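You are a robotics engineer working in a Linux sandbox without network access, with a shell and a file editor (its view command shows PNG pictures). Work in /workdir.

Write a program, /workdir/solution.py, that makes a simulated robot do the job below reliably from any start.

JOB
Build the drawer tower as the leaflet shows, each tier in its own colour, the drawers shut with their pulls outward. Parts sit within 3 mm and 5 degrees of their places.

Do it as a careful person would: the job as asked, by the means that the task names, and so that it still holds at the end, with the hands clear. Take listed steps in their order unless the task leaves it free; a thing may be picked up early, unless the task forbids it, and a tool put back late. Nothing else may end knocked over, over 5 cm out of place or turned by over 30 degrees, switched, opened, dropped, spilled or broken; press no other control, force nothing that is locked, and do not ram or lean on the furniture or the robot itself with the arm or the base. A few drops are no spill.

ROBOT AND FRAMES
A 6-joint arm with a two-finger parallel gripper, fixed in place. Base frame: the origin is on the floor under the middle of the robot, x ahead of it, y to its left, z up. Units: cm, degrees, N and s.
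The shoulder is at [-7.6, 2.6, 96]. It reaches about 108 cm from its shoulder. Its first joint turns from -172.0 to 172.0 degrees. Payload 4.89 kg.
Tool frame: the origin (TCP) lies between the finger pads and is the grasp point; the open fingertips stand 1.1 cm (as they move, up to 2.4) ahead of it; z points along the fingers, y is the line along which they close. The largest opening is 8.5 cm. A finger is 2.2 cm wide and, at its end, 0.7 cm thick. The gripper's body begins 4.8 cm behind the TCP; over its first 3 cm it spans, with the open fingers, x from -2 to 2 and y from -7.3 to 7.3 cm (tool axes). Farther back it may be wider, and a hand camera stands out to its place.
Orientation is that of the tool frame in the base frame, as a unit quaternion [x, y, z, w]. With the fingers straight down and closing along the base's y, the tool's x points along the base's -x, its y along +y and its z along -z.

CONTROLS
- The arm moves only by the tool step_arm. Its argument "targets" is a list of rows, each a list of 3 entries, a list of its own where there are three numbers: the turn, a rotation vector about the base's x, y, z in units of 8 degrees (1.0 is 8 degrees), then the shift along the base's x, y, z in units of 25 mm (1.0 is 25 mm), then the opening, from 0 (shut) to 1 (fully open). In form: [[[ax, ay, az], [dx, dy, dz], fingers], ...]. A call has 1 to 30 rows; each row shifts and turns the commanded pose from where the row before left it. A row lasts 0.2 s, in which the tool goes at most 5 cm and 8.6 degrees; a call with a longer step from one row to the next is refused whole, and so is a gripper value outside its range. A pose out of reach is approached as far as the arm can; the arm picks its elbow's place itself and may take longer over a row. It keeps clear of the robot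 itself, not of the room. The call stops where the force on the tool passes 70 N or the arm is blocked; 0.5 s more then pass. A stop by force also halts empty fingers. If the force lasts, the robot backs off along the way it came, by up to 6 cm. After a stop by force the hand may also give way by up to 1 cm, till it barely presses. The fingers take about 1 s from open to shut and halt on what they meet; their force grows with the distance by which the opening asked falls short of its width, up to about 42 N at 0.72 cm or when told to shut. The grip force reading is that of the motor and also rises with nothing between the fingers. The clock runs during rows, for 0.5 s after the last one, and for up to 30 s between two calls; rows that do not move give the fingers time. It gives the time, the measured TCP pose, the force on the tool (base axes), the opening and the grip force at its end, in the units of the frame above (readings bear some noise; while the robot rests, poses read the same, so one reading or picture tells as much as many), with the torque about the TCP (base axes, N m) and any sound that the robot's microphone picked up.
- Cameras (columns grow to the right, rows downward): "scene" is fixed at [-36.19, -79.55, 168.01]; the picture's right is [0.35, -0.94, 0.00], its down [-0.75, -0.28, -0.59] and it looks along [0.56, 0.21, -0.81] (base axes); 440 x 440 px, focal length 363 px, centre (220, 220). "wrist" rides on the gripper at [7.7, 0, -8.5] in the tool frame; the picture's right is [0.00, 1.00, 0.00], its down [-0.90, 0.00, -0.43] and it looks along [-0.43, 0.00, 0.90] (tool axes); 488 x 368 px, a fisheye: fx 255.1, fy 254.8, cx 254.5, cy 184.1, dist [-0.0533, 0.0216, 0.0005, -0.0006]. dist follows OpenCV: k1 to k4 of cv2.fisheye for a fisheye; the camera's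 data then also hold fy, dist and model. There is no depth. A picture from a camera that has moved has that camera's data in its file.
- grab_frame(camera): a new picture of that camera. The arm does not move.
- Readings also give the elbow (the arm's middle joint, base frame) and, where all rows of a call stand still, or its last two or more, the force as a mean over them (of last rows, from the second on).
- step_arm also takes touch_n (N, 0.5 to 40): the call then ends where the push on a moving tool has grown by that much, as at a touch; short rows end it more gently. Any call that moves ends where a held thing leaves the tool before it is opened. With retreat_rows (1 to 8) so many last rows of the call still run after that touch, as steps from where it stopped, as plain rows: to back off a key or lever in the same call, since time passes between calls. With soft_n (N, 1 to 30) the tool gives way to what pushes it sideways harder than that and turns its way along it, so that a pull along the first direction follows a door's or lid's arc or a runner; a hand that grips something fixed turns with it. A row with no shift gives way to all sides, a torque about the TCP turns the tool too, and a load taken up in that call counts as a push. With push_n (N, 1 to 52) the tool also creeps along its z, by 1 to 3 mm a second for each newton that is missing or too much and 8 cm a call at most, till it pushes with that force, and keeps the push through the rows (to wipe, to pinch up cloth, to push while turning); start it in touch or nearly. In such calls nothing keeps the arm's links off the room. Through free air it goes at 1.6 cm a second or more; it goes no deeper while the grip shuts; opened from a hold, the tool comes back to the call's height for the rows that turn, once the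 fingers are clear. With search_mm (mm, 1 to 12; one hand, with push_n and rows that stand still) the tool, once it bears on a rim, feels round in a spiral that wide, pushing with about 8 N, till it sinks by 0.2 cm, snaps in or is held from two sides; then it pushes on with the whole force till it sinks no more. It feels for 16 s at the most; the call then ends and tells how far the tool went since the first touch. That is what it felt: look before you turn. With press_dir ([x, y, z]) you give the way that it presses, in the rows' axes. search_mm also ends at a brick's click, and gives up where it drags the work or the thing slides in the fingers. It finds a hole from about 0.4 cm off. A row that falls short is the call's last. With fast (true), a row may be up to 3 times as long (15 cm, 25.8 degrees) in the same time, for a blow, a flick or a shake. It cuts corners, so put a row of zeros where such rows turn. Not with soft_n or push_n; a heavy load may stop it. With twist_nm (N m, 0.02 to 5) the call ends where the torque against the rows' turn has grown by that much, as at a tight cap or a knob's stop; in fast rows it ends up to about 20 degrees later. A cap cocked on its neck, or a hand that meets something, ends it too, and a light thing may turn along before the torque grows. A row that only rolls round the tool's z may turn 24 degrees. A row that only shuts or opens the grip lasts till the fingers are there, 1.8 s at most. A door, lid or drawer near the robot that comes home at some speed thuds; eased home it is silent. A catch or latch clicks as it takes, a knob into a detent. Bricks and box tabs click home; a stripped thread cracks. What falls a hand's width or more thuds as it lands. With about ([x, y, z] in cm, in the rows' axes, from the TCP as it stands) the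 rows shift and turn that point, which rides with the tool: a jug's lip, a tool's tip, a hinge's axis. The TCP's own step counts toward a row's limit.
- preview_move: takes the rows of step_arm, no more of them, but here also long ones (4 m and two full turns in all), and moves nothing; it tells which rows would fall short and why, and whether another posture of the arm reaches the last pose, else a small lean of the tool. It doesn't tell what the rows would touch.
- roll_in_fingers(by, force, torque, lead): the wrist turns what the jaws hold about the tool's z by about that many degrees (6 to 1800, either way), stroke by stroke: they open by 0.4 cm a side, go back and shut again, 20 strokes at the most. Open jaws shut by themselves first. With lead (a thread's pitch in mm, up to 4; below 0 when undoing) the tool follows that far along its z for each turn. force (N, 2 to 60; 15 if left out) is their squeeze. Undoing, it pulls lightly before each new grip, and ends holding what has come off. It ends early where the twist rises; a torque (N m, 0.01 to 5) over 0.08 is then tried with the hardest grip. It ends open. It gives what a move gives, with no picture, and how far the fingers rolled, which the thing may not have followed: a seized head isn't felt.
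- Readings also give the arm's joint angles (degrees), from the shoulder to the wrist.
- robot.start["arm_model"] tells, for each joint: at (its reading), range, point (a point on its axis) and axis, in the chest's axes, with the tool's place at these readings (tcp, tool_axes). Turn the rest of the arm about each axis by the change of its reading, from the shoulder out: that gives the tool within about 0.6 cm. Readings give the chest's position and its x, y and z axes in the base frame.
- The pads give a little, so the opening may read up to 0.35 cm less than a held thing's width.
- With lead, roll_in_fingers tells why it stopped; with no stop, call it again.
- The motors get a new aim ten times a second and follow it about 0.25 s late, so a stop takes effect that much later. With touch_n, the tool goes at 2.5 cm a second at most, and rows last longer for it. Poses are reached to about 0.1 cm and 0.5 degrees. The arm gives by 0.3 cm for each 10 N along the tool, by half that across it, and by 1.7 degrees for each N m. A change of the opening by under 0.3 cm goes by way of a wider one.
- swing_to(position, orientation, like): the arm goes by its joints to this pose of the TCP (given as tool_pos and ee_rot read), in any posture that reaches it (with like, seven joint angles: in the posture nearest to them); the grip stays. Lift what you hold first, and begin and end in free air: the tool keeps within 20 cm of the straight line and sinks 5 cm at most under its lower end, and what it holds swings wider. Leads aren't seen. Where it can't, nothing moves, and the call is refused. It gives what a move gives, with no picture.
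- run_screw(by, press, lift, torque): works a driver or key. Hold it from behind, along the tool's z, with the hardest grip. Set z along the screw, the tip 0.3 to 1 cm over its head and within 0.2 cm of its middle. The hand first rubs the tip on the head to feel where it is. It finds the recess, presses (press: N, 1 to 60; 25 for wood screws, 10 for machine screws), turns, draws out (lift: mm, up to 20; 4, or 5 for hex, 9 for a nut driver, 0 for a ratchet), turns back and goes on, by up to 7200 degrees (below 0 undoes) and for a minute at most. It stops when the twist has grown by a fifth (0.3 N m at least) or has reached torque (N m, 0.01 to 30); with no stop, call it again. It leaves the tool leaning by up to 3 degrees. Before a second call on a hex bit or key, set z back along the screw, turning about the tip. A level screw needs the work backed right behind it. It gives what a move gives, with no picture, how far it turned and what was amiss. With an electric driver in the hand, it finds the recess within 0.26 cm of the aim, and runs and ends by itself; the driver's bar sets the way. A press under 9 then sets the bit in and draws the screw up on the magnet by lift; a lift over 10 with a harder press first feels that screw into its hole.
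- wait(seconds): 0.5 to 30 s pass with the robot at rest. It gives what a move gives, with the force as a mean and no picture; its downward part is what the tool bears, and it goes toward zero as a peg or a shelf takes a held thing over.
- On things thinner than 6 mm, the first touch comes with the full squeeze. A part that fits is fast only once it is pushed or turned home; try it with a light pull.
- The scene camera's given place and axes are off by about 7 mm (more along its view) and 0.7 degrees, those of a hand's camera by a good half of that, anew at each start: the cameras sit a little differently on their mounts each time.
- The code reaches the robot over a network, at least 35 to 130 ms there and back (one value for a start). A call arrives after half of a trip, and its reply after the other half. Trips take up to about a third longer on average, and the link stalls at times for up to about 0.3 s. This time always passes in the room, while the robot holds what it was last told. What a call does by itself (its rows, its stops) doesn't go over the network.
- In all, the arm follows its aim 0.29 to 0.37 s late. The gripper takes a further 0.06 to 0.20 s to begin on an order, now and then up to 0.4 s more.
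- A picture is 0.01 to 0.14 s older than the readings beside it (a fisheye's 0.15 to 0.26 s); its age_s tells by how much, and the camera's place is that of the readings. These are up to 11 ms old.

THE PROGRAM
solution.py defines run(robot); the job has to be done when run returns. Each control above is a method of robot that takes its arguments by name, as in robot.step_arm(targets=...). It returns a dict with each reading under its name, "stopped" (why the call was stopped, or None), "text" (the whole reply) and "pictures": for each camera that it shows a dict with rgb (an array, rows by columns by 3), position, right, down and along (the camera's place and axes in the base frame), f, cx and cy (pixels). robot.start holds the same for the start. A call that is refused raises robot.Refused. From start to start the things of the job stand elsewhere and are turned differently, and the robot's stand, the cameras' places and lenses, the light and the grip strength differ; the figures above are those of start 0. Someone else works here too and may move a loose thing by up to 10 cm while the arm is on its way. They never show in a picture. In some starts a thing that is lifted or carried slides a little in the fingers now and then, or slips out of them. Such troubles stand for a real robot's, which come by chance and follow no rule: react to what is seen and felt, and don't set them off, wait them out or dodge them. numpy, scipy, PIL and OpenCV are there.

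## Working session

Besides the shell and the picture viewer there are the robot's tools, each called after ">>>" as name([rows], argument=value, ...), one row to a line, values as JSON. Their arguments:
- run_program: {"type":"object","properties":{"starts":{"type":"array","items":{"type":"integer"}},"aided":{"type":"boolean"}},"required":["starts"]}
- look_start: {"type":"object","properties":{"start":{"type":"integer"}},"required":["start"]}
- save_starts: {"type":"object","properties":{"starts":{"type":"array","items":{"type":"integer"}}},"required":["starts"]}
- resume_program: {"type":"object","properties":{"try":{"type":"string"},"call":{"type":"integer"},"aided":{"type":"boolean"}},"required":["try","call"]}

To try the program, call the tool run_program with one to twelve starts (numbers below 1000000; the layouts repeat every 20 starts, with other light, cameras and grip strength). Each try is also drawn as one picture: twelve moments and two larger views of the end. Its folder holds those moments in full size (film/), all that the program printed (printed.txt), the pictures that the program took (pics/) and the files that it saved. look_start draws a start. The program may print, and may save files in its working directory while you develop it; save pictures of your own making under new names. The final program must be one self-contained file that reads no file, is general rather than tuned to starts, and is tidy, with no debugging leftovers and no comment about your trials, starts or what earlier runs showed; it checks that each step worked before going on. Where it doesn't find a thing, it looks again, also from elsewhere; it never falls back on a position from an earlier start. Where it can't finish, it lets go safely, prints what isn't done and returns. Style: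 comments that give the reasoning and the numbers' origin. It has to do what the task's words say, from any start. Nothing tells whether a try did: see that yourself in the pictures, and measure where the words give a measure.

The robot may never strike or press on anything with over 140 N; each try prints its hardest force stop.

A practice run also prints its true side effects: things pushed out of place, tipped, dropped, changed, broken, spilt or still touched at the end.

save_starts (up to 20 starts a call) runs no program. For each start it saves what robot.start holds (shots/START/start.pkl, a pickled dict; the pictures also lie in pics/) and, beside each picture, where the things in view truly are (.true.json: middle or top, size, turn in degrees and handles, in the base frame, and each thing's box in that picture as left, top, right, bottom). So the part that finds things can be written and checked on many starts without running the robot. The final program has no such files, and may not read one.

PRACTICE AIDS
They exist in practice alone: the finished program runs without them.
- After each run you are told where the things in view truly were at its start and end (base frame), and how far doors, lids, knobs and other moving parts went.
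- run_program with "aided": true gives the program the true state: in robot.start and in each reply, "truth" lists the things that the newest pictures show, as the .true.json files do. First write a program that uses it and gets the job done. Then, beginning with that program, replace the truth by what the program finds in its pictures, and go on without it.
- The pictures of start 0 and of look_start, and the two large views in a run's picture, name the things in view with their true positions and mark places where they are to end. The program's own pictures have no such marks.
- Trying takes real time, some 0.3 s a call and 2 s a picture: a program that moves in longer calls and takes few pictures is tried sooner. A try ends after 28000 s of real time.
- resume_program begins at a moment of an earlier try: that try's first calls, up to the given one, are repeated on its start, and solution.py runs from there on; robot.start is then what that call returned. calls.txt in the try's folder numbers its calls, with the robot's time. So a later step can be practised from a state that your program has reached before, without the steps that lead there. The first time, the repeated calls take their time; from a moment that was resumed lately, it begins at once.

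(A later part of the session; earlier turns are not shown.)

>>> run_program(starts=[1154,1155,1156,1157,1158,1159,1160,1161,1162,1163,1164,1165])

```text
start 1154: the program ran to its end; ended at 480 s after 221 calls; force stops 0; side effects: none; picture: runs/063_start1154/film.png
truly, at the start (base frame, cm): tower base middle [40.4, -53.2, 77.8], turned 108.0 degrees; side panel middle [24.8, -83.4, 78.6], turned 136.0 degrees; side panel middle [22.2, -80.9, 78.6], turned 136.0 degrees; wide drawer middle [59.9, -42.4, 77.6], turned -49.0 degrees; divider middle [9.4, -68.6, 77.3], turned 136.0 degrees; divider middle [7.3, -66.5, 77.3], turned 136.0 degrees; deck middle [58.6, -20.8, 78.2], turned -49.0 degrees; side panel middle [19.6, -78.4, 78.6], turned 136.0 degrees; side panel middle [17.1, -75.9, 78.6], turned 136.0 degrees; small drawer middle [32.3, -73.0, 77.6], turned 136.0 degrees; small drawer middle [29.0, -41.1, 77.1], turned -112.0 degrees; deck middle [69.9, -33.8, 78.2], turned -49.0 degrees; side panel middle [14.5, -73.4, 78.6], turned 136.0 degrees; side panel middle [11.9, -70.9, 78.6], turned 136.0 degrees; small drawer middle [19.9, -61.1, 77.6], turned 136.0 degrees; small drawer middle [13.7, -55.1, 77.6], turned 136.0 degrees
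truly, at the end (base frame, cm): tower base middle [44.5, -50.1, 77.8], turned -143.0 degrees; side panel middle [38.6, -54.6, 78.3], turned -143.0 degrees; side panel middle [50.3, -45.7, 78.3], turned -143.0 degrees; wide drawer middle [42.8, -47.7, 80.1], turned -116.0 degrees; divider middle [9.4, -68.6, 77.3], turned 136.0 degrees; divider middle [7.3, -66.5, 77.3], turned 136.0 degrees; deck middle [58.6, -20.8, 78.2], turned -49.0 degrees; side panel middle [19.6, -78.4, 78.6], turned 136.0 degrees; side panel middle [17.1, -75.9, 78.6], turned 136.0 degrees; small drawer middle [32.3, -73.0, 77.6], turned 136.0 degrees; small drawer middle [29.0, -41.1, 77.1], turned -112.0 degrees; deck middle [69.9, -33.8, 78.2], turned -49.0 degrees; side panel middle [14.5, -73.4, 78.6], turned 136.0 degrees; side panel middle [11.9, -70.9, 78.6], turned 136.0 degrees; small drawer middle [19.9, -61.1, 77.6], turned 136.0 degrees; small drawer middle [13.7, -55.1, 77.6], turned 136.0 degrees
Trouble: practice drop.
Trouble: no pink wide drawer was found.
Trouble: no pink wide drawer was found.
Trouble: no pink wide drawer was found.
Trouble: no pink wide drawer was found.
Stopped: 5 tries in a row failed. Not done: pink wide drawer, yellow divider, yellow divider, white deck, white side, white side, blue deck, blue side, blue side, blue top, white small drawer, white small drawer, blue small drawer, blue small drawer, pink cup.

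start 1155: the program ran to its end; ended at 360 s after 167 calls; force stops 0; side effects: none; picture: runs/063_start1155/film.png
truly, at the start (base frame, cm): tower base middle [45.1, -67.2, 77.8], turned 58.0 degrees; side panel middle [26.5, -96.1, 78.6], turned 131.0 degrees; side panel middle [24.1, -93.4, 78.6], turned 131.0 degrees; wide drawer middle [59.7, -52.4, 77.6], turned -45.0 degrees; divider middle [12.5, -79.9, 77.3], turned 131.0 degrees; divider middle [10.6, -77.7, 77.3], turned 131.0 degrees; deck middle [56.9, -30.9, 78.2], turned -45.0 degrees; side panel middle [21.8, -90.7, 78.6], turned 131.0 degrees; side panel middle [19.4, -88.0, 78.6], turned 131.0 degrees; small drawer middle [34.0, -84.0, 77.6], turned 67.0 degrees; small drawer middle [26.7, -61.5, 77.1], turned -143.0 degrees; deck middle [69.0, -43.2, 78.2], turned -45.0 degrees; side panel middle [17.1, -85.2, 78.6], turned 131.0 degrees; side panel middle [14.7, -82.5, 78.6], turned 131.0 degrees; small drawer middle [23.6, -73.4, 77.6], turned 131.0 degrees; small drawer middle [33.5, -49.1, 77.1], turned 166.0 degrees
truly, at the end (base frame, cm): tower base middle [47.7, -66.0, 77.8], turned -148.0 degrees; side panel middle [26.5, -96.1, 78.6], turned 131.0 degrees; side panel middle [52.9, -62.2, 76.4], turned -152.0 degrees; wide drawer middle [59.7, -52.4, 77.6], turned -45.0 degrees; divider middle [12.5, -79.9, 77.3], turned 131.0 degrees; divider middle [10.6, -77.7, 77.3], turned 131.0 degrees; deck middle [56.9, -30.9, 78.2], turned -45.0 degrees; side panel middle [21.8, -90.7, 78.6], turned 131.0 degrees; side panel middle [19.4, -88.0, 78.6], turned 131.0 degrees; small drawer middle [34.0, -84.0, 77.6], turned 67.0 degrees; small drawer middle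 [26.7, -61.5, 77.1], turned -143.0 degrees; deck middle [69.0, -43.2, 78.2], turned -45.0 degrees; side panel middle [17.1, -85.2, 78.6], turned 131.0 degrees; side panel middle [14.7, -82.5, 78.6], turned 131.0 degrees; small drawer middle [23.6, -73.4, 77.6], turned 131.0 degrees; small drawer middle [33.5, -49.1, 77.1], turned 166.0 degrees
Trouble: practice drop.
Trouble: no pink base was found.
Trouble: no pink base was found.
Trouble: no pink base was found.
Trouble: no pink base was found.
Stopped: 5 tries in a row failed. Not done: pink base, pink side, pink side, pink wide drawer, yellow divider, yellow divider, white deck, white side, white side, blue deck, blue side, blue side, blue top, white small drawer, white small drawer, blue small drawer, blue small drawer, pink cup.

start 1156: the program ran to its end; ended at 524 s after 237 calls; force stops 0; side effects: none; picture: runs/063_start1156/film.png
truly, at the start (base frame, cm): tower base middle [35.6, -57.3, 77.8], turned -8.0 degrees; side panel middle [25.9, -91.0, 78.6], turned 135.0 degrees; side panel middle [23.4, -88.5, 78.6], turned 135.0 degrees; wide drawer middle [61.0, -48.3, 77.6], turned -47.0 degrees; divider middle [10.8, -75.9, 77.3], turned 135.0 degrees; divider middle [8.7, -73.8, 77.3], turned 135.0 degrees; deck middle [58.8, -26.7, 78.2], turned -47.0 degrees; side panel middle [20.8, -85.9, 78.6], turned 135.0 degrees; side panel middle [18.3, -83.4, 78.6], turned 135.0 degrees; small drawer middle [52.8, -64.8, 77.1], turned -79.0 degrees; small drawer middle [27.5, -74.6, 77.6], turned 135.0 degrees; deck middle [70.6, -39.2, 78.2], turned -47.0 degrees; side panel middle [15.8, -80.8, 78.6], turned 135.0 degrees; side panel middle [13.2, -78.3, 78.6], turned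 135.0 degrees; small drawer middle [21.4, -68.6, 77.6], turned 135.0 degrees; small drawer middle [15.3, -62.5, 77.6], turned 135.0 degrees
truly, at the end (base frame, cm): tower base middle [42.8, -56.7, 77.8], turned -147.0 degrees; side panel middle [36.9, -60.6, 78.3], turned -147.0 degrees; side panel middle [48.8, -52.7, 78.3], turned -147.0 degrees; wide drawer middle [42.4, -55.8, 78.1], turned -147.0 degrees; divider middle [10.8, -75.9, 77.3], turned 135.0 degrees; divider middle [8.7, -73.8, 77.3], turned 135.0 degrees; deck middle [58.8, -26.7, 78.2], turned -47.0 degrees; side panel middle [20.8, -85.9, 78.6], turned 135.0 degrees; side panel middle [18.3, -83.4, 78.6], turned 135.0 degrees; small drawer middle [52.8, -64.8, 77.1], turned -79.0 degrees; small drawer middle [27.5, -74.6, 77.6], turned 135.0 degrees; deck middle [70.6, -39.2, 78.2], turned -47.0 degrees; side panel middle [15.8, -80.8, 78.6], turned 135.0 degrees; side panel middle [13.2, -78.3, 78.6], turned 135.0 degrees; small drawer middle [21.4, -68.6, 77.6], turned 135.0 degrees; small drawer middle [15.3, -62.5, 77.6], turned 135.0 degrees
Trouble: practice drop.
Trouble: no pink wide drawer was found.
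Trouble: no pink wide drawer was found.
Trouble: no pink wide drawer was found.
Trouble: no pink wide drawer was found.
Stopped: 5 tries in a row failed. Not done: pink wide drawer, yellow divider, yellow divider, white deck, white side, white side, blue deck, blue side, blue side, blue top, white small drawer, white small drawer, blue small drawer, blue small drawer, pink cup.

start 1157: the program ran to its end; ended at 714 s after 311 calls; force stops 0; side effects: none; picture: runs/063_start1157/film.png
truly, at the start (base frame, cm): tower base middle [47.1, -67.0, 77.8], turned 111.0 degrees; side panel middle [29.5, -94.5, 78.6], turned 135.0 degrees; side panel middle [26.9, -92.0, 78.6], turned 135.0 degrees; wide drawer middle [58.8, -51.0, 77.6], turned -35.0 degrees; divider middle [14.3, -79.4, 77.3], turned 135.0 degrees; divider middle [12.2, -77.3, 77.3], turned 135.0 degrees; deck middle [57.0, -31.1, 78.2], turned -45.0 degrees; side panel middle [24.4, -89.5, 78.6], turned 135.0 degrees; side panel middle [21.8, -86.9, 78.6], turned 135.0 degrees; small drawer middle [33.9, -81.9, 77.6], turned 61.0 degrees; small drawer middle [26.4, -57.5, 77.1], turned 28.0 degrees; deck middle [69.0, -43.4, 78.2], turned -45.0 degrees; side panel middle [19.3, -84.4, 78.6], turned 135.0 degrees; side panel middle [16.7, -81.8, 78.6], turned 135.0 degrees; small drawer middle [24.9, -72.1, 77.6], turned 135.0 degrees; small drawer middle [18.8, -66.0, 77.6], turned 135.0 degrees
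truly, at the end (base frame, cm): tower base middle [44.9, -60.7, 77.8], turned -147.0 degrees; side panel middle [29.5, -94.4, 79.3], turned -147.0 degrees; side panel middle [50.4, -57.2, 79.0], turned -146.0 degrees; wide drawer middle [58.8, -51.0, 77.6], turned -35.0 degrees; divider middle [14.3, -79.4, 77.3], turned 135.0 degrees; divider middle [12.2, -77.3, 77.3], turned 135.0 degrees; deck middle [57.0, -31.1, 78.2], turned -45.0 degrees; side panel middle [24.4, -89.5, 78.6], turned 135.0 degrees; side panel middle [21.8, -86.9, 78.6], turned 135.0 degrees; small drawer middle [33.9, -81.9, 77.6], turned 61.0 degrees; small drawer middle [26.4, -57.5, 77.1], turned 28.0 degrees; deck middle [69.0, -43.4, 78.2], turned -45.0 degrees; side panel middle [19.3, -84.4, 78.6], turned 135.0 degrees; side panel middle [16.7, -81.8, 78.6], turned 135.0 degrees; small drawer middle [24.9, -72.1, 77.6], turned 135.0 degrees; small drawer middle [18.8, -66.0, 77.6], turned 135.0 degrees
Trouble: practice drop.
Trouble: the hand met something on its way.
Trouble: the hand met something on its way.
Trouble: the hand met something on its way.
Trouble: the hand met something on its way.
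Stopped: 5 tries in a row failed. Not done: pink side, pink side, pink wide drawer, yellow divider, yellow divider, white deck, white side, white side, blue deck, blue side, blue side, blue top, white small drawer, white small drawer, blue small drawer, blue small drawer, pink cup.

start 1158: the program ran to its end; ended at 486 s after 169 calls; force stops 0; side effects: none; picture: runs/063_start1158/film.png
truly, at the start (base frame, cm): tower base middle [32.8, -59.6, 77.8], turned 146.0 degrees; side panel middle [26.0, -97.3, 78.6], turned 133.0 degrees; side panel middle [23.6, -94.6, 78.6], turned 133.0 degrees; wide drawer middle [60.2, -55.1, 77.6], turned -63.0 degrees; divider middle [11.5, -81.6, 77.3], turned 133.0 degrees; divider middle [9.5, -79.4, 77.3], turned 133.0 degrees; deck middle [58.7, -32.8, 78.2], turned -48.0 degrees; side panel middle [21.1, -92.0, 78.6], turned 133.0 degrees; side panel middle [18.7, -89.4, 78.6], turned 133.0 degrees; small drawer middle [47.7, -76.1, 77.1], turned -41.0 degrees; small drawer middle [32.6, -87.0, 77.6], turned 71.0 degrees; deck middle [70.2, -45.7, 78.2], turned -48.0 degrees; side panel middle [16.3, -86.7, 78.6], turned 133.0 degrees; side panel middle [13.8, -84.1, 78.6], turned 133.0 degrees; small drawer middle [22.3, -74.7, 77.6], turned 133.0 degrees; small drawer middle [16.5, -68.4, 77.6], turned 133.0 degrees
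truly, at the end (base frame, cm): tower base middle [35.6, -55.7, 77.8], turned -152.0 degrees; side panel middle [27.5, -59.3, 76.1], turned -152.0 degrees; side panel middle [41.4, -52.7, 78.3], turned -152.0 degrees; wide drawer middle [60.2, -55.1, 77.6], turned -63.0 degrees; divider middle [11.5, -81.6, 77.3], turned 133.0 degrees; divider middle [9.5, -79.4, 77.3], turned 133.0 degrees; deck middle [58.7, -32.8, 78.2], turned -48.0 degrees; side panel middle [21.1, -92.0, 78.6], turned 133.0 degrees; side panel middle [18.7, -89.4, 78.6], turned 133.0 degrees; small drawer middle [47.7, -76.1, 77.1], turned -41.0 degrees; small drawer middle [32.6, -87.0, 77.6], turned 71.0 degrees; deck middle [70.2, -45.7, 78.2], turned -48.0 degrees; side panel middle [16.3, -86.7, 78.6], turned 133.0 degrees; side panel middle [13.8, -84.1, 78.6], turned 133.0 degrees; small drawer middle [22.3, -74.7, 77.6], turned 133.0 degrees; small drawer middle [16.5, -68.4, 77.6], turned 133.0 degrees
Trouble: practice drop.
Trouble: the pink side cannot be reached.
Trouble: the pink side cannot be reached.
Trouble: the pink side cannot be reached.
Trouble: the pink side cannot be reached.
Stopped: 5 tries in a row failed. Not done: pink side, pink wide drawer, yellow divider, yellow divider, white deck, white side, white side, blue deck, blue side, blue side, blue top, white small drawer, white small drawer, blue small drawer, blue small drawer, pink cup.

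start 1159: the program ran to its end; ended at 464 s after 170 calls; force stops 0; side effects: none; picture: runs/063_start1159/film.png
truly, at the start (base frame, cm): tower base middle [42.3, -57.1, 77.8], turned -41.0 degrees; side panel middle [22.2, -87.8, 78.6], turned 139.0 degrees; side panel middle [19.5, -85.4, 78.6], turned 139.0 degrees; wide drawer middle [56.5, -42.6, 77.6], turned -45.0 degrees; divider middle [6.2, -73.6, 77.3], turned 139.0 degrees; divider middle [3.9, -71.7, 77.3], turned 139.0 degrees; deck middle [53.7, -21.1, 78.2], turned -45.0 degrees; side panel middle [16.8, -83.0, 78.6], turned 139.0 degrees; side panel middle [14.1, -80.6, 78.6], turned 139.0 degrees; small drawer middle [29.2, -77.0, 77.6], turned 139.0 degrees; small drawer middle [22.7, -71.3, 77.6], turned 139.0 degrees; deck middle [65.8, -33.3, 78.2], turned -45.0 degrees; side panel middle [11.4, -78.3, 78.6], turned 139.0 degrees; side panel middle [8.7, -75.9, 78.6], turned 139.0 degrees; small drawer middle [16.2, -65.6, 77.6], turned 139.0 degrees; small drawer middle [9.8, -60.0, 77.6], turned 139.0 degrees
truly, at the end (base frame, cm): tower base middle [40.4, -58.1, 77.8], turned -149.0 degrees; side panel middle [31.1, -63.5, 75.4], turned 31.0 degrees; side panel middle [46.0, -54.8, 78.3], turned -149.0 degrees; wide drawer middle [56.5, -42.6, 77.6], turned -45.0 degrees; divider middle [6.2, -73.6, 77.3], turned 139.0 degrees; divider middle [3.9, -71.7, 77.3], turned 139.0 degrees; deck middle [53.7, -21.1, 78.2], turned -45.0 degrees; side panel middle [16.8, -83.0, 78.6], turned 139.0 degrees; side panel middle [14.1, -80.6, 78.6], turned 139.0 degrees; small drawer middle [29.2, -77.0, 77.6], turned 139.0 degrees; small drawer middle [22.7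, -71.3, 77.6], turned 139.0 degrees; deck middle [65.8, -33.3, 78.2], turned -45.0 degrees; side panel middle [11.4, -78.3, 78.6], turned 139.0 degrees; side panel middle [8.7, -75.9, 78.6], turned 139.0 degrees; small drawer middle [16.2, -65.6, 77.6], turned 139.0 degrees; small drawer middle [9.8, -60.0, 77.6], turned 139.0 degrees
Trouble: practice drop.
Trouble: the pink side cannot be reached.
Trouble: the pink side cannot be reached.
Trouble: the pink side cannot be reached.
Trouble: the pink side cannot be reached.
Stopped: 5 tries in a row failed. Not done: pink side, pink wide drawer, yellow divider, yellow divider, white deck, white side, white side, blue deck, blue side, blue side, blue top, white small drawer, white small drawer, blue small drawer, blue small drawer, pink cup.

start 1160: the program ran to its end; ended at 555 s after 229 calls; force stops 0; side effects: none; picture: runs/063_start1160/film.png
truly, at the start (base frame, cm): tower base middle [34.6, -65.7, 77.8], turned -137.0 degrees; side panel middle [18.9, -98.1, 78.6], turned 135.0 degrees; side panel middle [16.3, -95.5, 78.6], turned 135.0 degrees; wide drawer middle [51.7, -53.7, 77.6], turned -50.0 degrees; divider middle [3.7, -82.9, 77.3], turned 135.0 degrees; divider middle [1.6, -80.8, 77.3], turned 135.0 degrees; deck middle [50.6, -32.1, 78.2], turned -50.0 degrees; side panel middle [13.8, -93.0, 78.6], turned 135.0 degrees; side panel middle [11.2, -90.4, 78.6], turned 135.0 degrees; small drawer middle [31.0, -100.3, 77.1], turned -110.0 degrees; small drawer middle [25.8, -86.0, 77.6], turned 142.0 degrees; deck middle [61.8, -45.2, 78.2], turned -50.0 degrees; side panel middle [8.7, -87.9, 78.6], turned 135.0 degrees; side panel middle [6.1, -85.3, 78.6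], turned 135.0 degrees; small drawer middle [25.3, -54.1, 77.1], turned -97.0 degrees; small drawer middle [10.7, -70.1, 77.6], turned 162.0 degrees
truly, at the end (base frame, cm): tower base middle [36.9, -63.2, 77.8], turned -154.0 degrees; side panel middle [29.1, -66.3, 76.1], turned 26.0 degrees; side panel middle [42.7, -60.3, 78.3], turned -154.0 degrees; wide drawer middle [51.7, -53.7, 77.6], turned -50.0 degrees; divider middle [3.7, -82.9, 77.3], turned 135.0 degrees; divider middle [1.6, -80.8, 77.3], turned 135.0 degrees; deck middle [50.6, -32.1, 78.2], turned -50.0 degrees; side panel middle [13.8, -93.0, 78.6], turned 135.0 degrees; side panel middle [11.2, -90.4, 78.6], turned 135.0 degrees; small drawer middle [31.0, -100.3, 77.1], turned -110.0 degrees; small drawer middle [25.8, -86.0, 77.6], turned 142.0 degrees; deck middle [61.8, -45.2, 78.2], turned -50.0 degrees; side panel middle [8.7, -87.9, 78.6], turned 135.0 degrees; side panel middle [6.1, -85.3, 78.6], turned 135.0 degrees; small drawer middle [25.3, -54.1, 77.1], turned -97.0 degrees; small drawer middle [10.7, -70.1, 77.6], turned 162.0 degrees
Trouble: practice drop.
Trouble: no pink side was found.
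Trouble: no pink side was found.
Trouble: no pink side was found.
Trouble: no pink side was found.
Stopped: 5 tries in a row failed. Not done: pink side, pink wide drawer, yellow divider, yellow divider, white deck, white side, white side, blue deck, blue side, blue side, blue top, white small drawer, white small drawer, blue small drawer, blue small drawer, pink cup.

start 1161: the program ran to its end; ended at 588 s after 231 calls; force stops 0; side effects: none; picture: runs/063_start1161/film.png
truly, at the start (base frame, cm): tower base middle [40.0, -70.0, 77.8], turned -88.0 degrees; side panel middle [20.0, -96.5, 78.6], turned 138.0 degrees; side panel middle [17.3, -94.1, 78.6], turned 138.0 degrees; wide drawer middle [55.2, -49.5, 77.6], turned 37.0 degrees; divider middle [4.1, -82.1, 77.3], turned 138.0 degrees; divider middle [1.9, -80.1, 77.3], turned 138.0 degrees; deck middle [54.9, -29.6, 78.2], turned -48.0 degrees; side panel middle [14.7, -91.6, 78.6], turned 138.0 degrees; side panel middle [12.0, -89.2, 78.6], turned 138.0 degrees; small drawer middle [22.4, -81.6, 77.6], turned -149.0 degrees; small drawer middle [23.6, -58.8, 77.1], turned 51.0 degrees; deck middle [66.3, -42.5, 78.2], turned -48.0 degrees; side panel middle [9.3, -86.8, 78.6], turned 138.0 degrees; side panel middle [6.7, -84.4, 78.6], turned 138.0 degrees; small drawer middle [32.3, -49.9, 77.1], turned 119.0 degrees; small drawer middle [8.0, -68.5, 77.6], turned 138.0 degrees
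truly, at the end (base frame, cm): tower base middle [40.5, -66.6, 77.8], turned -153.0 degrees; side panel middle [28.7, -84.9, 78.4], turned -174.0 degrees; side panel middle [46.3, -63.7, 78.3], turned -153.0 degrees; wide drawer middle [55.2, -49.5, 77.6], turned 37.0 degrees; divider middle [4.1, -82.1, 77.3], turned 138.0 degrees; divider middle [1.9, -80.1, 77.3], turned 138.0 degrees; deck middle [54.9, -29.6, 78.2], turned -48.0 degrees; side panel middle [14.7, -91.6, 78.6], turned 138.0 degrees; side panel middle [12.0, -89.2, 78.6], turned 138.0 degrees; small drawer middle [22.3, -81.6, 77.6], turned -149.0 degrees; small drawer middle [23.6, -58.8, 77.1], turned 51.0 degrees; deck middle [66.3, -42.5, 78.2], turned -48.0 degrees; side panel middle [9.3, -86.8, 78.6], turned 138.0 degrees; side panel middle [6.7, -84.4, 78.6], turned 138.0 degrees; small drawer middle [32.3, -49.9, 77.1], turned 119.0 degrees; small drawer middle [8.0, -68.5, 77.6], turned 138.0 degrees
Trouble: practice drop.
Trouble: no pink side was found.
Trouble: no pink side was found.
Trouble: no pink side was found.
Trouble: no pink side was found.
Stopped: 5 tries in a row failed. Not done: pink side, pink wide drawer, yellow divider, yellow divider, white deck, white side, white side, blue deck, blue side, blue side, blue top, white small drawer, white small drawer, blue small drawer, blue small drawer, pink cup.

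start 1162: the program ran to its end; ended at 612 s after 214 calls; force stops 0; side effects: none; picture: runs/063_start1162/film.png
truly, at the start (base frame, cm): tower base middle [56.4, -68.7, 77.8], turned 1.0 degrees; side panel middle [36.5, -94.5, 78.6], turned 135.0 degrees; side panel middle [34.0, -92.0, 78.6], turned 135.0 degrees; wide drawer middle [67.7, -53.0, 77.6], turned -47.0 degrees; divider middle [21.4, -79.4, 77.3], turned 135.0 degrees; divider middle [19.3, -77.3, 77.3], turned 135.0 degrees; deck middle [65.7, -31.4, 78.2], turned -47.0 degrees; side panel middle [31.4, -89.5, 78.6], turned 135.0 degrees; side panel middle [28.9, -86.9, 78.6], turned 135.0 degrees; small drawer middle [44.1, -84.3, 77.6], turned 135.0 degrees; small drawer middle [38.1, -78.2, 77.6], turned 135.0 degrees; deck middle [77.4, -44.1, 78.2], turned -47.0 degrees; side panel middle [26.4, -84.4, 78.6], turned 135.0 degrees; side panel middle [23.8, -81.8, 78.6], turned 135.0 degrees; small drawer middle [27.4, -68.4, 77.6], turned -67.0 degrees; small drawer middle [42.5, -55.3, 77.1], turned -7.0 degrees
truly, at the end (base frame, cm): tower base middle [53.7, -63.7, 77.8], turned -143.0 degrees; side panel middle [58.9, -59.7, 78.3], turned -143.0 degrees; side panel middle [55.7, -81.9, 75.4], turned 131.0 degrees; wide drawer middle [67.7, -53.0, 77.6], turned -47.0 degrees; divider middle [21.4, -79.4, 77.3], turned 135.0 degrees; divider middle [19.3, -77.3, 77.3], turned 135.0 degrees; deck middle [65.7, -31.4, 78.2], turned -47.0 degrees; side panel middle [31.5, -89.5, 78.6], turned 135.0 degrees; side panel middle [28.9, -86.9, 78.6], turned 135.0 degrees; small drawer middle [44.1, -84.3, 77.6], turned 135.0 degrees; small drawer middle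 [38.1, -78.2, 77.6], turned 135.0 degrees; deck middle [77.4, -44.1, 78.2], turned -47.0 degrees; side panel middle [26.4, -84.4, 78.6], turned 135.0 degrees; side panel middle [23.8, -81.8, 78.6], turned 135.0 degrees; small drawer middle [27.4, -68.4, 77.6], turned -67.0 degrees; small drawer middle [42.5, -55.3, 77.1], turned -7.0 degrees
Trouble: practice drop.
Trouble: the pink side cannot be reached.
Trouble: the pink side does not stand as it was last seen.
Trouble: the pink side cannot be reached.
Trouble: the pink side cannot be reached.
Trouble: the pink side cannot be reached.
Trouble: the pink side cannot be reached.
Stopped: 5 tries in a row failed. Not done: pink side, pink wide drawer, yellow divider, yellow divider, white deck, white side, white side, blue deck, blue side, blue side, blue top, white small drawer, white small drawer, blue small drawer, blue small drawer, pink cup.

start 1163: the program ran to its end; ended at 1099 s after 457 calls; force stops 0; side effects: none; picture: runs/063_start1163/film.png
truly, at the start (base frame, cm): tower base middle [54.1, -67.6, 77.8], turned 111.0 degrees; side panel middle [35.1, -96.1, 78.6], turned 129.0 degrees; side panel middle [32.8, -93.3, 78.6], turned 129.0 degrees; wide drawer middle [67.2, -51.2, 77.6], turned -46.0 degrees; divider middle [21.6, -79.5, 77.3], turned 129.0 degrees; divider middle [19.7, -77.1, 77.3], turned 129.0 degrees; deck middle [64.6, -29.7, 78.2], turned -46.0 degrees; side panel middle [30.6, -90.5, 78.6], turned 129.0 degrees; side panel middle [28.3, -87.7, 78.6], turned 129.0 degrees; small drawer middle [36.4, -51.8, 77.1], turned -76.0 degrees; small drawer middle [41.2, -81.4, 77.6], turned -136.0 degrees; deck middle [76.6, -42.1, 78.2], turned -46.0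 degrees; side panel middle [26.0, -84.9, 78.6], turned 129.0 degrees; side panel middle [23.7, -82.1, 78.6], turned 129.0 degrees; small drawer middle [32.9, -73.3, 77.6], turned 129.0 degrees; small drawer middle [27.4, -66.6, 77.6], turned 129.0 degrees
truly, at the end (base frame, cm): tower base middle [49.9, -59.2, 77.8], turned -113.0 degrees; side panel middle [47.3, -65.2, 78.3], turned -113.0 degrees; side panel middle [52.4, -53.1, 78.3], turned -113.0 degrees; wide drawer middle [49.0, -58.7, 78.1], turned -113.0 degrees; deck middle [49.9, -59.2, 83.3], turned -113.0 degrees; side panel middle [52.4, -53.1, 83.7], turned -112.0 degrees; side panel middle [52.6, -49.1, 76.2], turned 44.0 degrees; small drawer middle [36.4, -51.8, 77.1], turned -76.0 degrees; small drawer middle [41.2, -81.4, 77.6], turned -136.0 degrees; deck middle [76.6, -42.1, 78.2], turned -46.0 degrees; side panel middle [26.0, -84.9, 78.6], turned 129.0 degrees; side panel middle [23.8, -82.1, 78.6], turned 129.0 degrees; small drawer middle [32.9, -73.3, 77.6], turned 129.0 degrees; small drawer middle [27.4, -66.6, 77.6], turned 129.0 degrees; tower lid middle [55.3, -38.8, 76.7], turned -46.0 degrees; pen cup middle [16.8, -73.6, 78.6], turned 129.0 degrees
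Trouble: practice drop.
Trouble: a part slipped out of the fingers.
Trouble: practice drop.
Trouble: the white side cannot be reached.
Trouble: the white side cannot be reached.
Trouble: the white side cannot be reached.
Trouble: the white side cannot be reached.
Trouble: the white side cannot be reached.
Stopped: 5 tries in a row failed. Not done: white side, blue deck, blue side, blue side, blue top, white small drawer, white small drawer, blue small drawer, blue small drawer, pink cup.

start 1164: the program ran to its end; ended at 497 s after 173 calls; force stops 0; side effects: none; picture: runs/063_start1164/film.png
truly, at the start (base frame, cm): tower base middle [44.1, -29.0, 77.8], turned 174.0 degrees; side panel middle [71.6, -60.9, 78.6], turned -178.0 degrees; side panel middle [68.0, -61.0, 78.6], turned -178.0 degrees; wide drawer middle [65.4, -3.7, 77.6], turned -3.0 degrees; divider middle [50.2, -61.6, 77.3], turned -178.0 degrees; divider middle [47.2, -61.7, 77.3], turned -178.0 degrees; deck middle [49.0, 10.4, 78.2], turned -3.0 degrees; side panel middle [64.4, -61.2, 78.6], turned -178.0 degrees; side panel middle [60.8, -61.3, 78.6], turned -178.0 degrees; small drawer middle [57.7, -17.6, 77.1], turned -89.0 degrees; small drawer middle [71.6, -25.8, 77.1], turned 2.0 degrees; deck middle [66.2, 9.4, 78.2], turned -3.0 degrees; side panel middle [57.2, -61.4, 78.6], turned -178.0 degrees; side panel middle [53.6, -61.5, 78.6], turned -178.0 degrees; small drawer middle [52.1, -48.9, 77.6], turned -178.0 degrees; small drawer middle [43.5, -49.2, 77.6], turned -178.0 degrees
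truly, at the end (base frame, cm): tower base middle [45.9, -26.9, 77.8], turned -124.0 degrees; side panel middle [39.6, -35.3, 75.4], turned -158.0 degrees; side panel middle [49.6, -21.5, 78.3], turned -124.0 degrees; wide drawer middle [65.4, -3.7, 77.6], turned -3.0 degrees; divider middle [50.2, -61.6, 77.3], turned -178.0 degrees; divider middle [47.2, -61.7, 77.3], turned -178.0 degrees; deck middle [49.0, 10.4, 78.2], turned -3.0 degrees; side panel middle [64.4, -61.2, 78.6], turned -178.0 degrees; side panel middle [60.8, -61.3, 78.6], turned -178.0 degrees; small drawer middle [57.7, -17.6, 77.1], turned -89.0 degrees; small drawer middle [71.6, -25.8, 77.1], turned 2.0 degrees; deck middle [66.2, 9.4, 78.2], turned -3.0 degrees; side panel middle [57.2, -61.4, 78.6], turned -178.0 degrees; side panel middle [53.6, -61.5, 78.6], turned -178.0 degrees; small drawer middle [52.1, -48.9, 77.6], turned -178.0 degrees; small drawer middle [43.5, -49.2, 77.6], turned -178.0 degrees
Trouble: the pink base does not stand as it was last seen.
Trouble: practice drop.
Trouble: the pink side cannot be reached.
Trouble: the pink side cannot be reached.
Trouble: the pink side cannot be reached.
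Trouble: the pink side cannot be reached.
Stopped: 5 tries in a row failed. Not done: pink side, pink wide drawer, yellow divider, yellow divider, white deck, white side, white side, blue deck, blue side, blue side, blue top, white small drawer, white small drawer, blue small drawer, blue small drawer, pink cup.

start 1165: the program ran to its end; ended at 577 s after 226 calls; force stops 0; side effects: none; picture: runs/063_start1165/film.png
truly, at the start (base frame, cm): tower base middle [35.2, -54.1, 77.8], turned -31.0 degrees; side panel middle [22.6, -91.8, 78.6], turned 128.0 degrees; side panel middle [20.4, -89.0, 78.6], turned 128.0 degrees; wide drawer middle [61.1, -47.3, 77.6], turned -45.0 degrees; divider middle [9.4, -75.0, 77.3], turned 128.0 degrees; divider middle [7.5, -72.7, 77.3], turned 128.0 degrees; deck middle [58.4, -25.8, 78.2], turned -45.0 degrees; side panel middle [18.2, -86.2, 78.6], turned 128.0 degrees; side panel middle [16.0, -83.3, 78.6], turned 128.0 degrees; small drawer middle [33.6, -80.4, 77.6], turned 41.0 degrees; small drawer middle [53.6, -63.5, 77.1], turned 43.0 degrees; deck middle [70.5, -38.0, 78.2], turned -45.0 degrees; side panel middle [13.7, -80.5, 78.6], turned 128.0 degrees; side panel middle [11.5, -77.7, 78.6], turned 128.0 degrees; small drawer middle [20.7, -69.0, 77.6], turned 128.0 degrees; small drawer middle [15.4, -62.2, 77.6], turned 128.0 degrees
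truly, at the end (base frame, cm): tower base middle [37.6, -54.5, 77.8], turned -150.0 degrees; side panel middle [22.3, -77.2, 78.8], turned -120.0 degrees; side panel middle [43.3, -51.2, 78.3], turned -150.0 degrees; wide drawer middle [61.1, -47.3, 77.6], turned -45.0 degrees; divider middle [9.4, -75.0, 77.3], turned 128.0 degrees; divider middle [7.5, -72.7, 77.3], turned 128.0 degrees; deck middle [58.4, -25.8, 78.2], turned -45.0 degrees; side panel middle [18.2, -86.1, 78.6], turned 128.0 degrees; side panel middle [15.9, -83.4, 78.6], turned 128.0 degrees; small drawer middle [33.6, -80.4, 77.6], turned 41.0 degrees; small drawer middle [53.6, -63.5, 77.1], turned 43.0 degrees; deck middle [70.5, -38.0, 78.2], turned -45.0 degrees; side panel middle [13.7, -80.5, 78.6], turned 128.0 degrees; side panel middle [11.5, -77.7, 78.6], turned 128.0 degrees; small drawer middle [20.7, -69.0, 77.6], turned 128.0 degrees; small drawer middle [15.4, -62.2, 77.6], turned 128.0 degrees
Trouble: practice drop.
Trouble: no pink side was found.
Trouble: no pink side was found.
Trouble: no pink side was found.
Trouble: no pink side was found.
Stopped: 5 tries in a row failed. Not done: pink side, pink wide drawer, yellow divider, yellow divider, white deck, white side, white side, blue deck, blue side, blue side, blue top, white small drawer, white small drawer, blue small drawer, blue small drawer, pink cup.
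```

```bash
cd /workdir && cat build.sh && wc -l src/*.py && ls dev | tr '\n' ' '
```

```text
#!/bin/sh
# ./build.sh [dev files]: practice builds append development hooks
cd /workdir && cat src/*.py "$@" > solution.py && python -m py_compile solution.py
     4 src/05_log.py
   127 src/10_geometry.py
   179 src/20_shapes.py
   105 src/30_robot_model.py
   396 src/40_vision.py
   272 src/50_finding.py
   106 src/55_paths.py
   112 src/60_arm.py
   100 src/65_grips.py
   310 src/70_surveyor.py
   198 src/75_planner.py
   575 src/80_builder.py
    12 src/90_run.py
  2496 total
base.py chk.py creep.py creep2.py cupfit.py cupfit2.py dims.py dims2.py e1.py e10.py e11.py e12.py e13.py e2.py e3.py e4.py e40.py e41.py e5.py e50.py e51.py e6.py e60.py e61.py e7.py e8.py e9.py ed.py edgewise.py fit0.pk fit1.pk fit2.py fit3.py fitdims.py flatmc.py gap.py hook.py insp.py lev.py lib.py mont.py off.py ov.py rect.py refind.py sim.py sum.py surv.py t1.py t10.py t11.py t12.py t13.py t14.py t15.py t16.py t17.py t18.py t19.py t2.py t20.py t21.py t22.py t23.py t24.py t25.py t26.py t3.py t30.py t31.py t32.py t33.py t34.py t35.py t36.py t4.py t40.py t41.py t5.py t6.py t60.py t61.py t62.py t63.py t64.py t65.py t66.py t7.py t8.py t9.py which [17:50] facing evidence, face_tower, per-tier measure written
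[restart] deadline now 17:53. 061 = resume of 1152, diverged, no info
[12:15] a run now takes ~24 min whatever the batch size. 062: 1152 again ok (knock not repeated)
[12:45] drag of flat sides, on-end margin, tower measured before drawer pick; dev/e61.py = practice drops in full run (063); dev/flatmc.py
```

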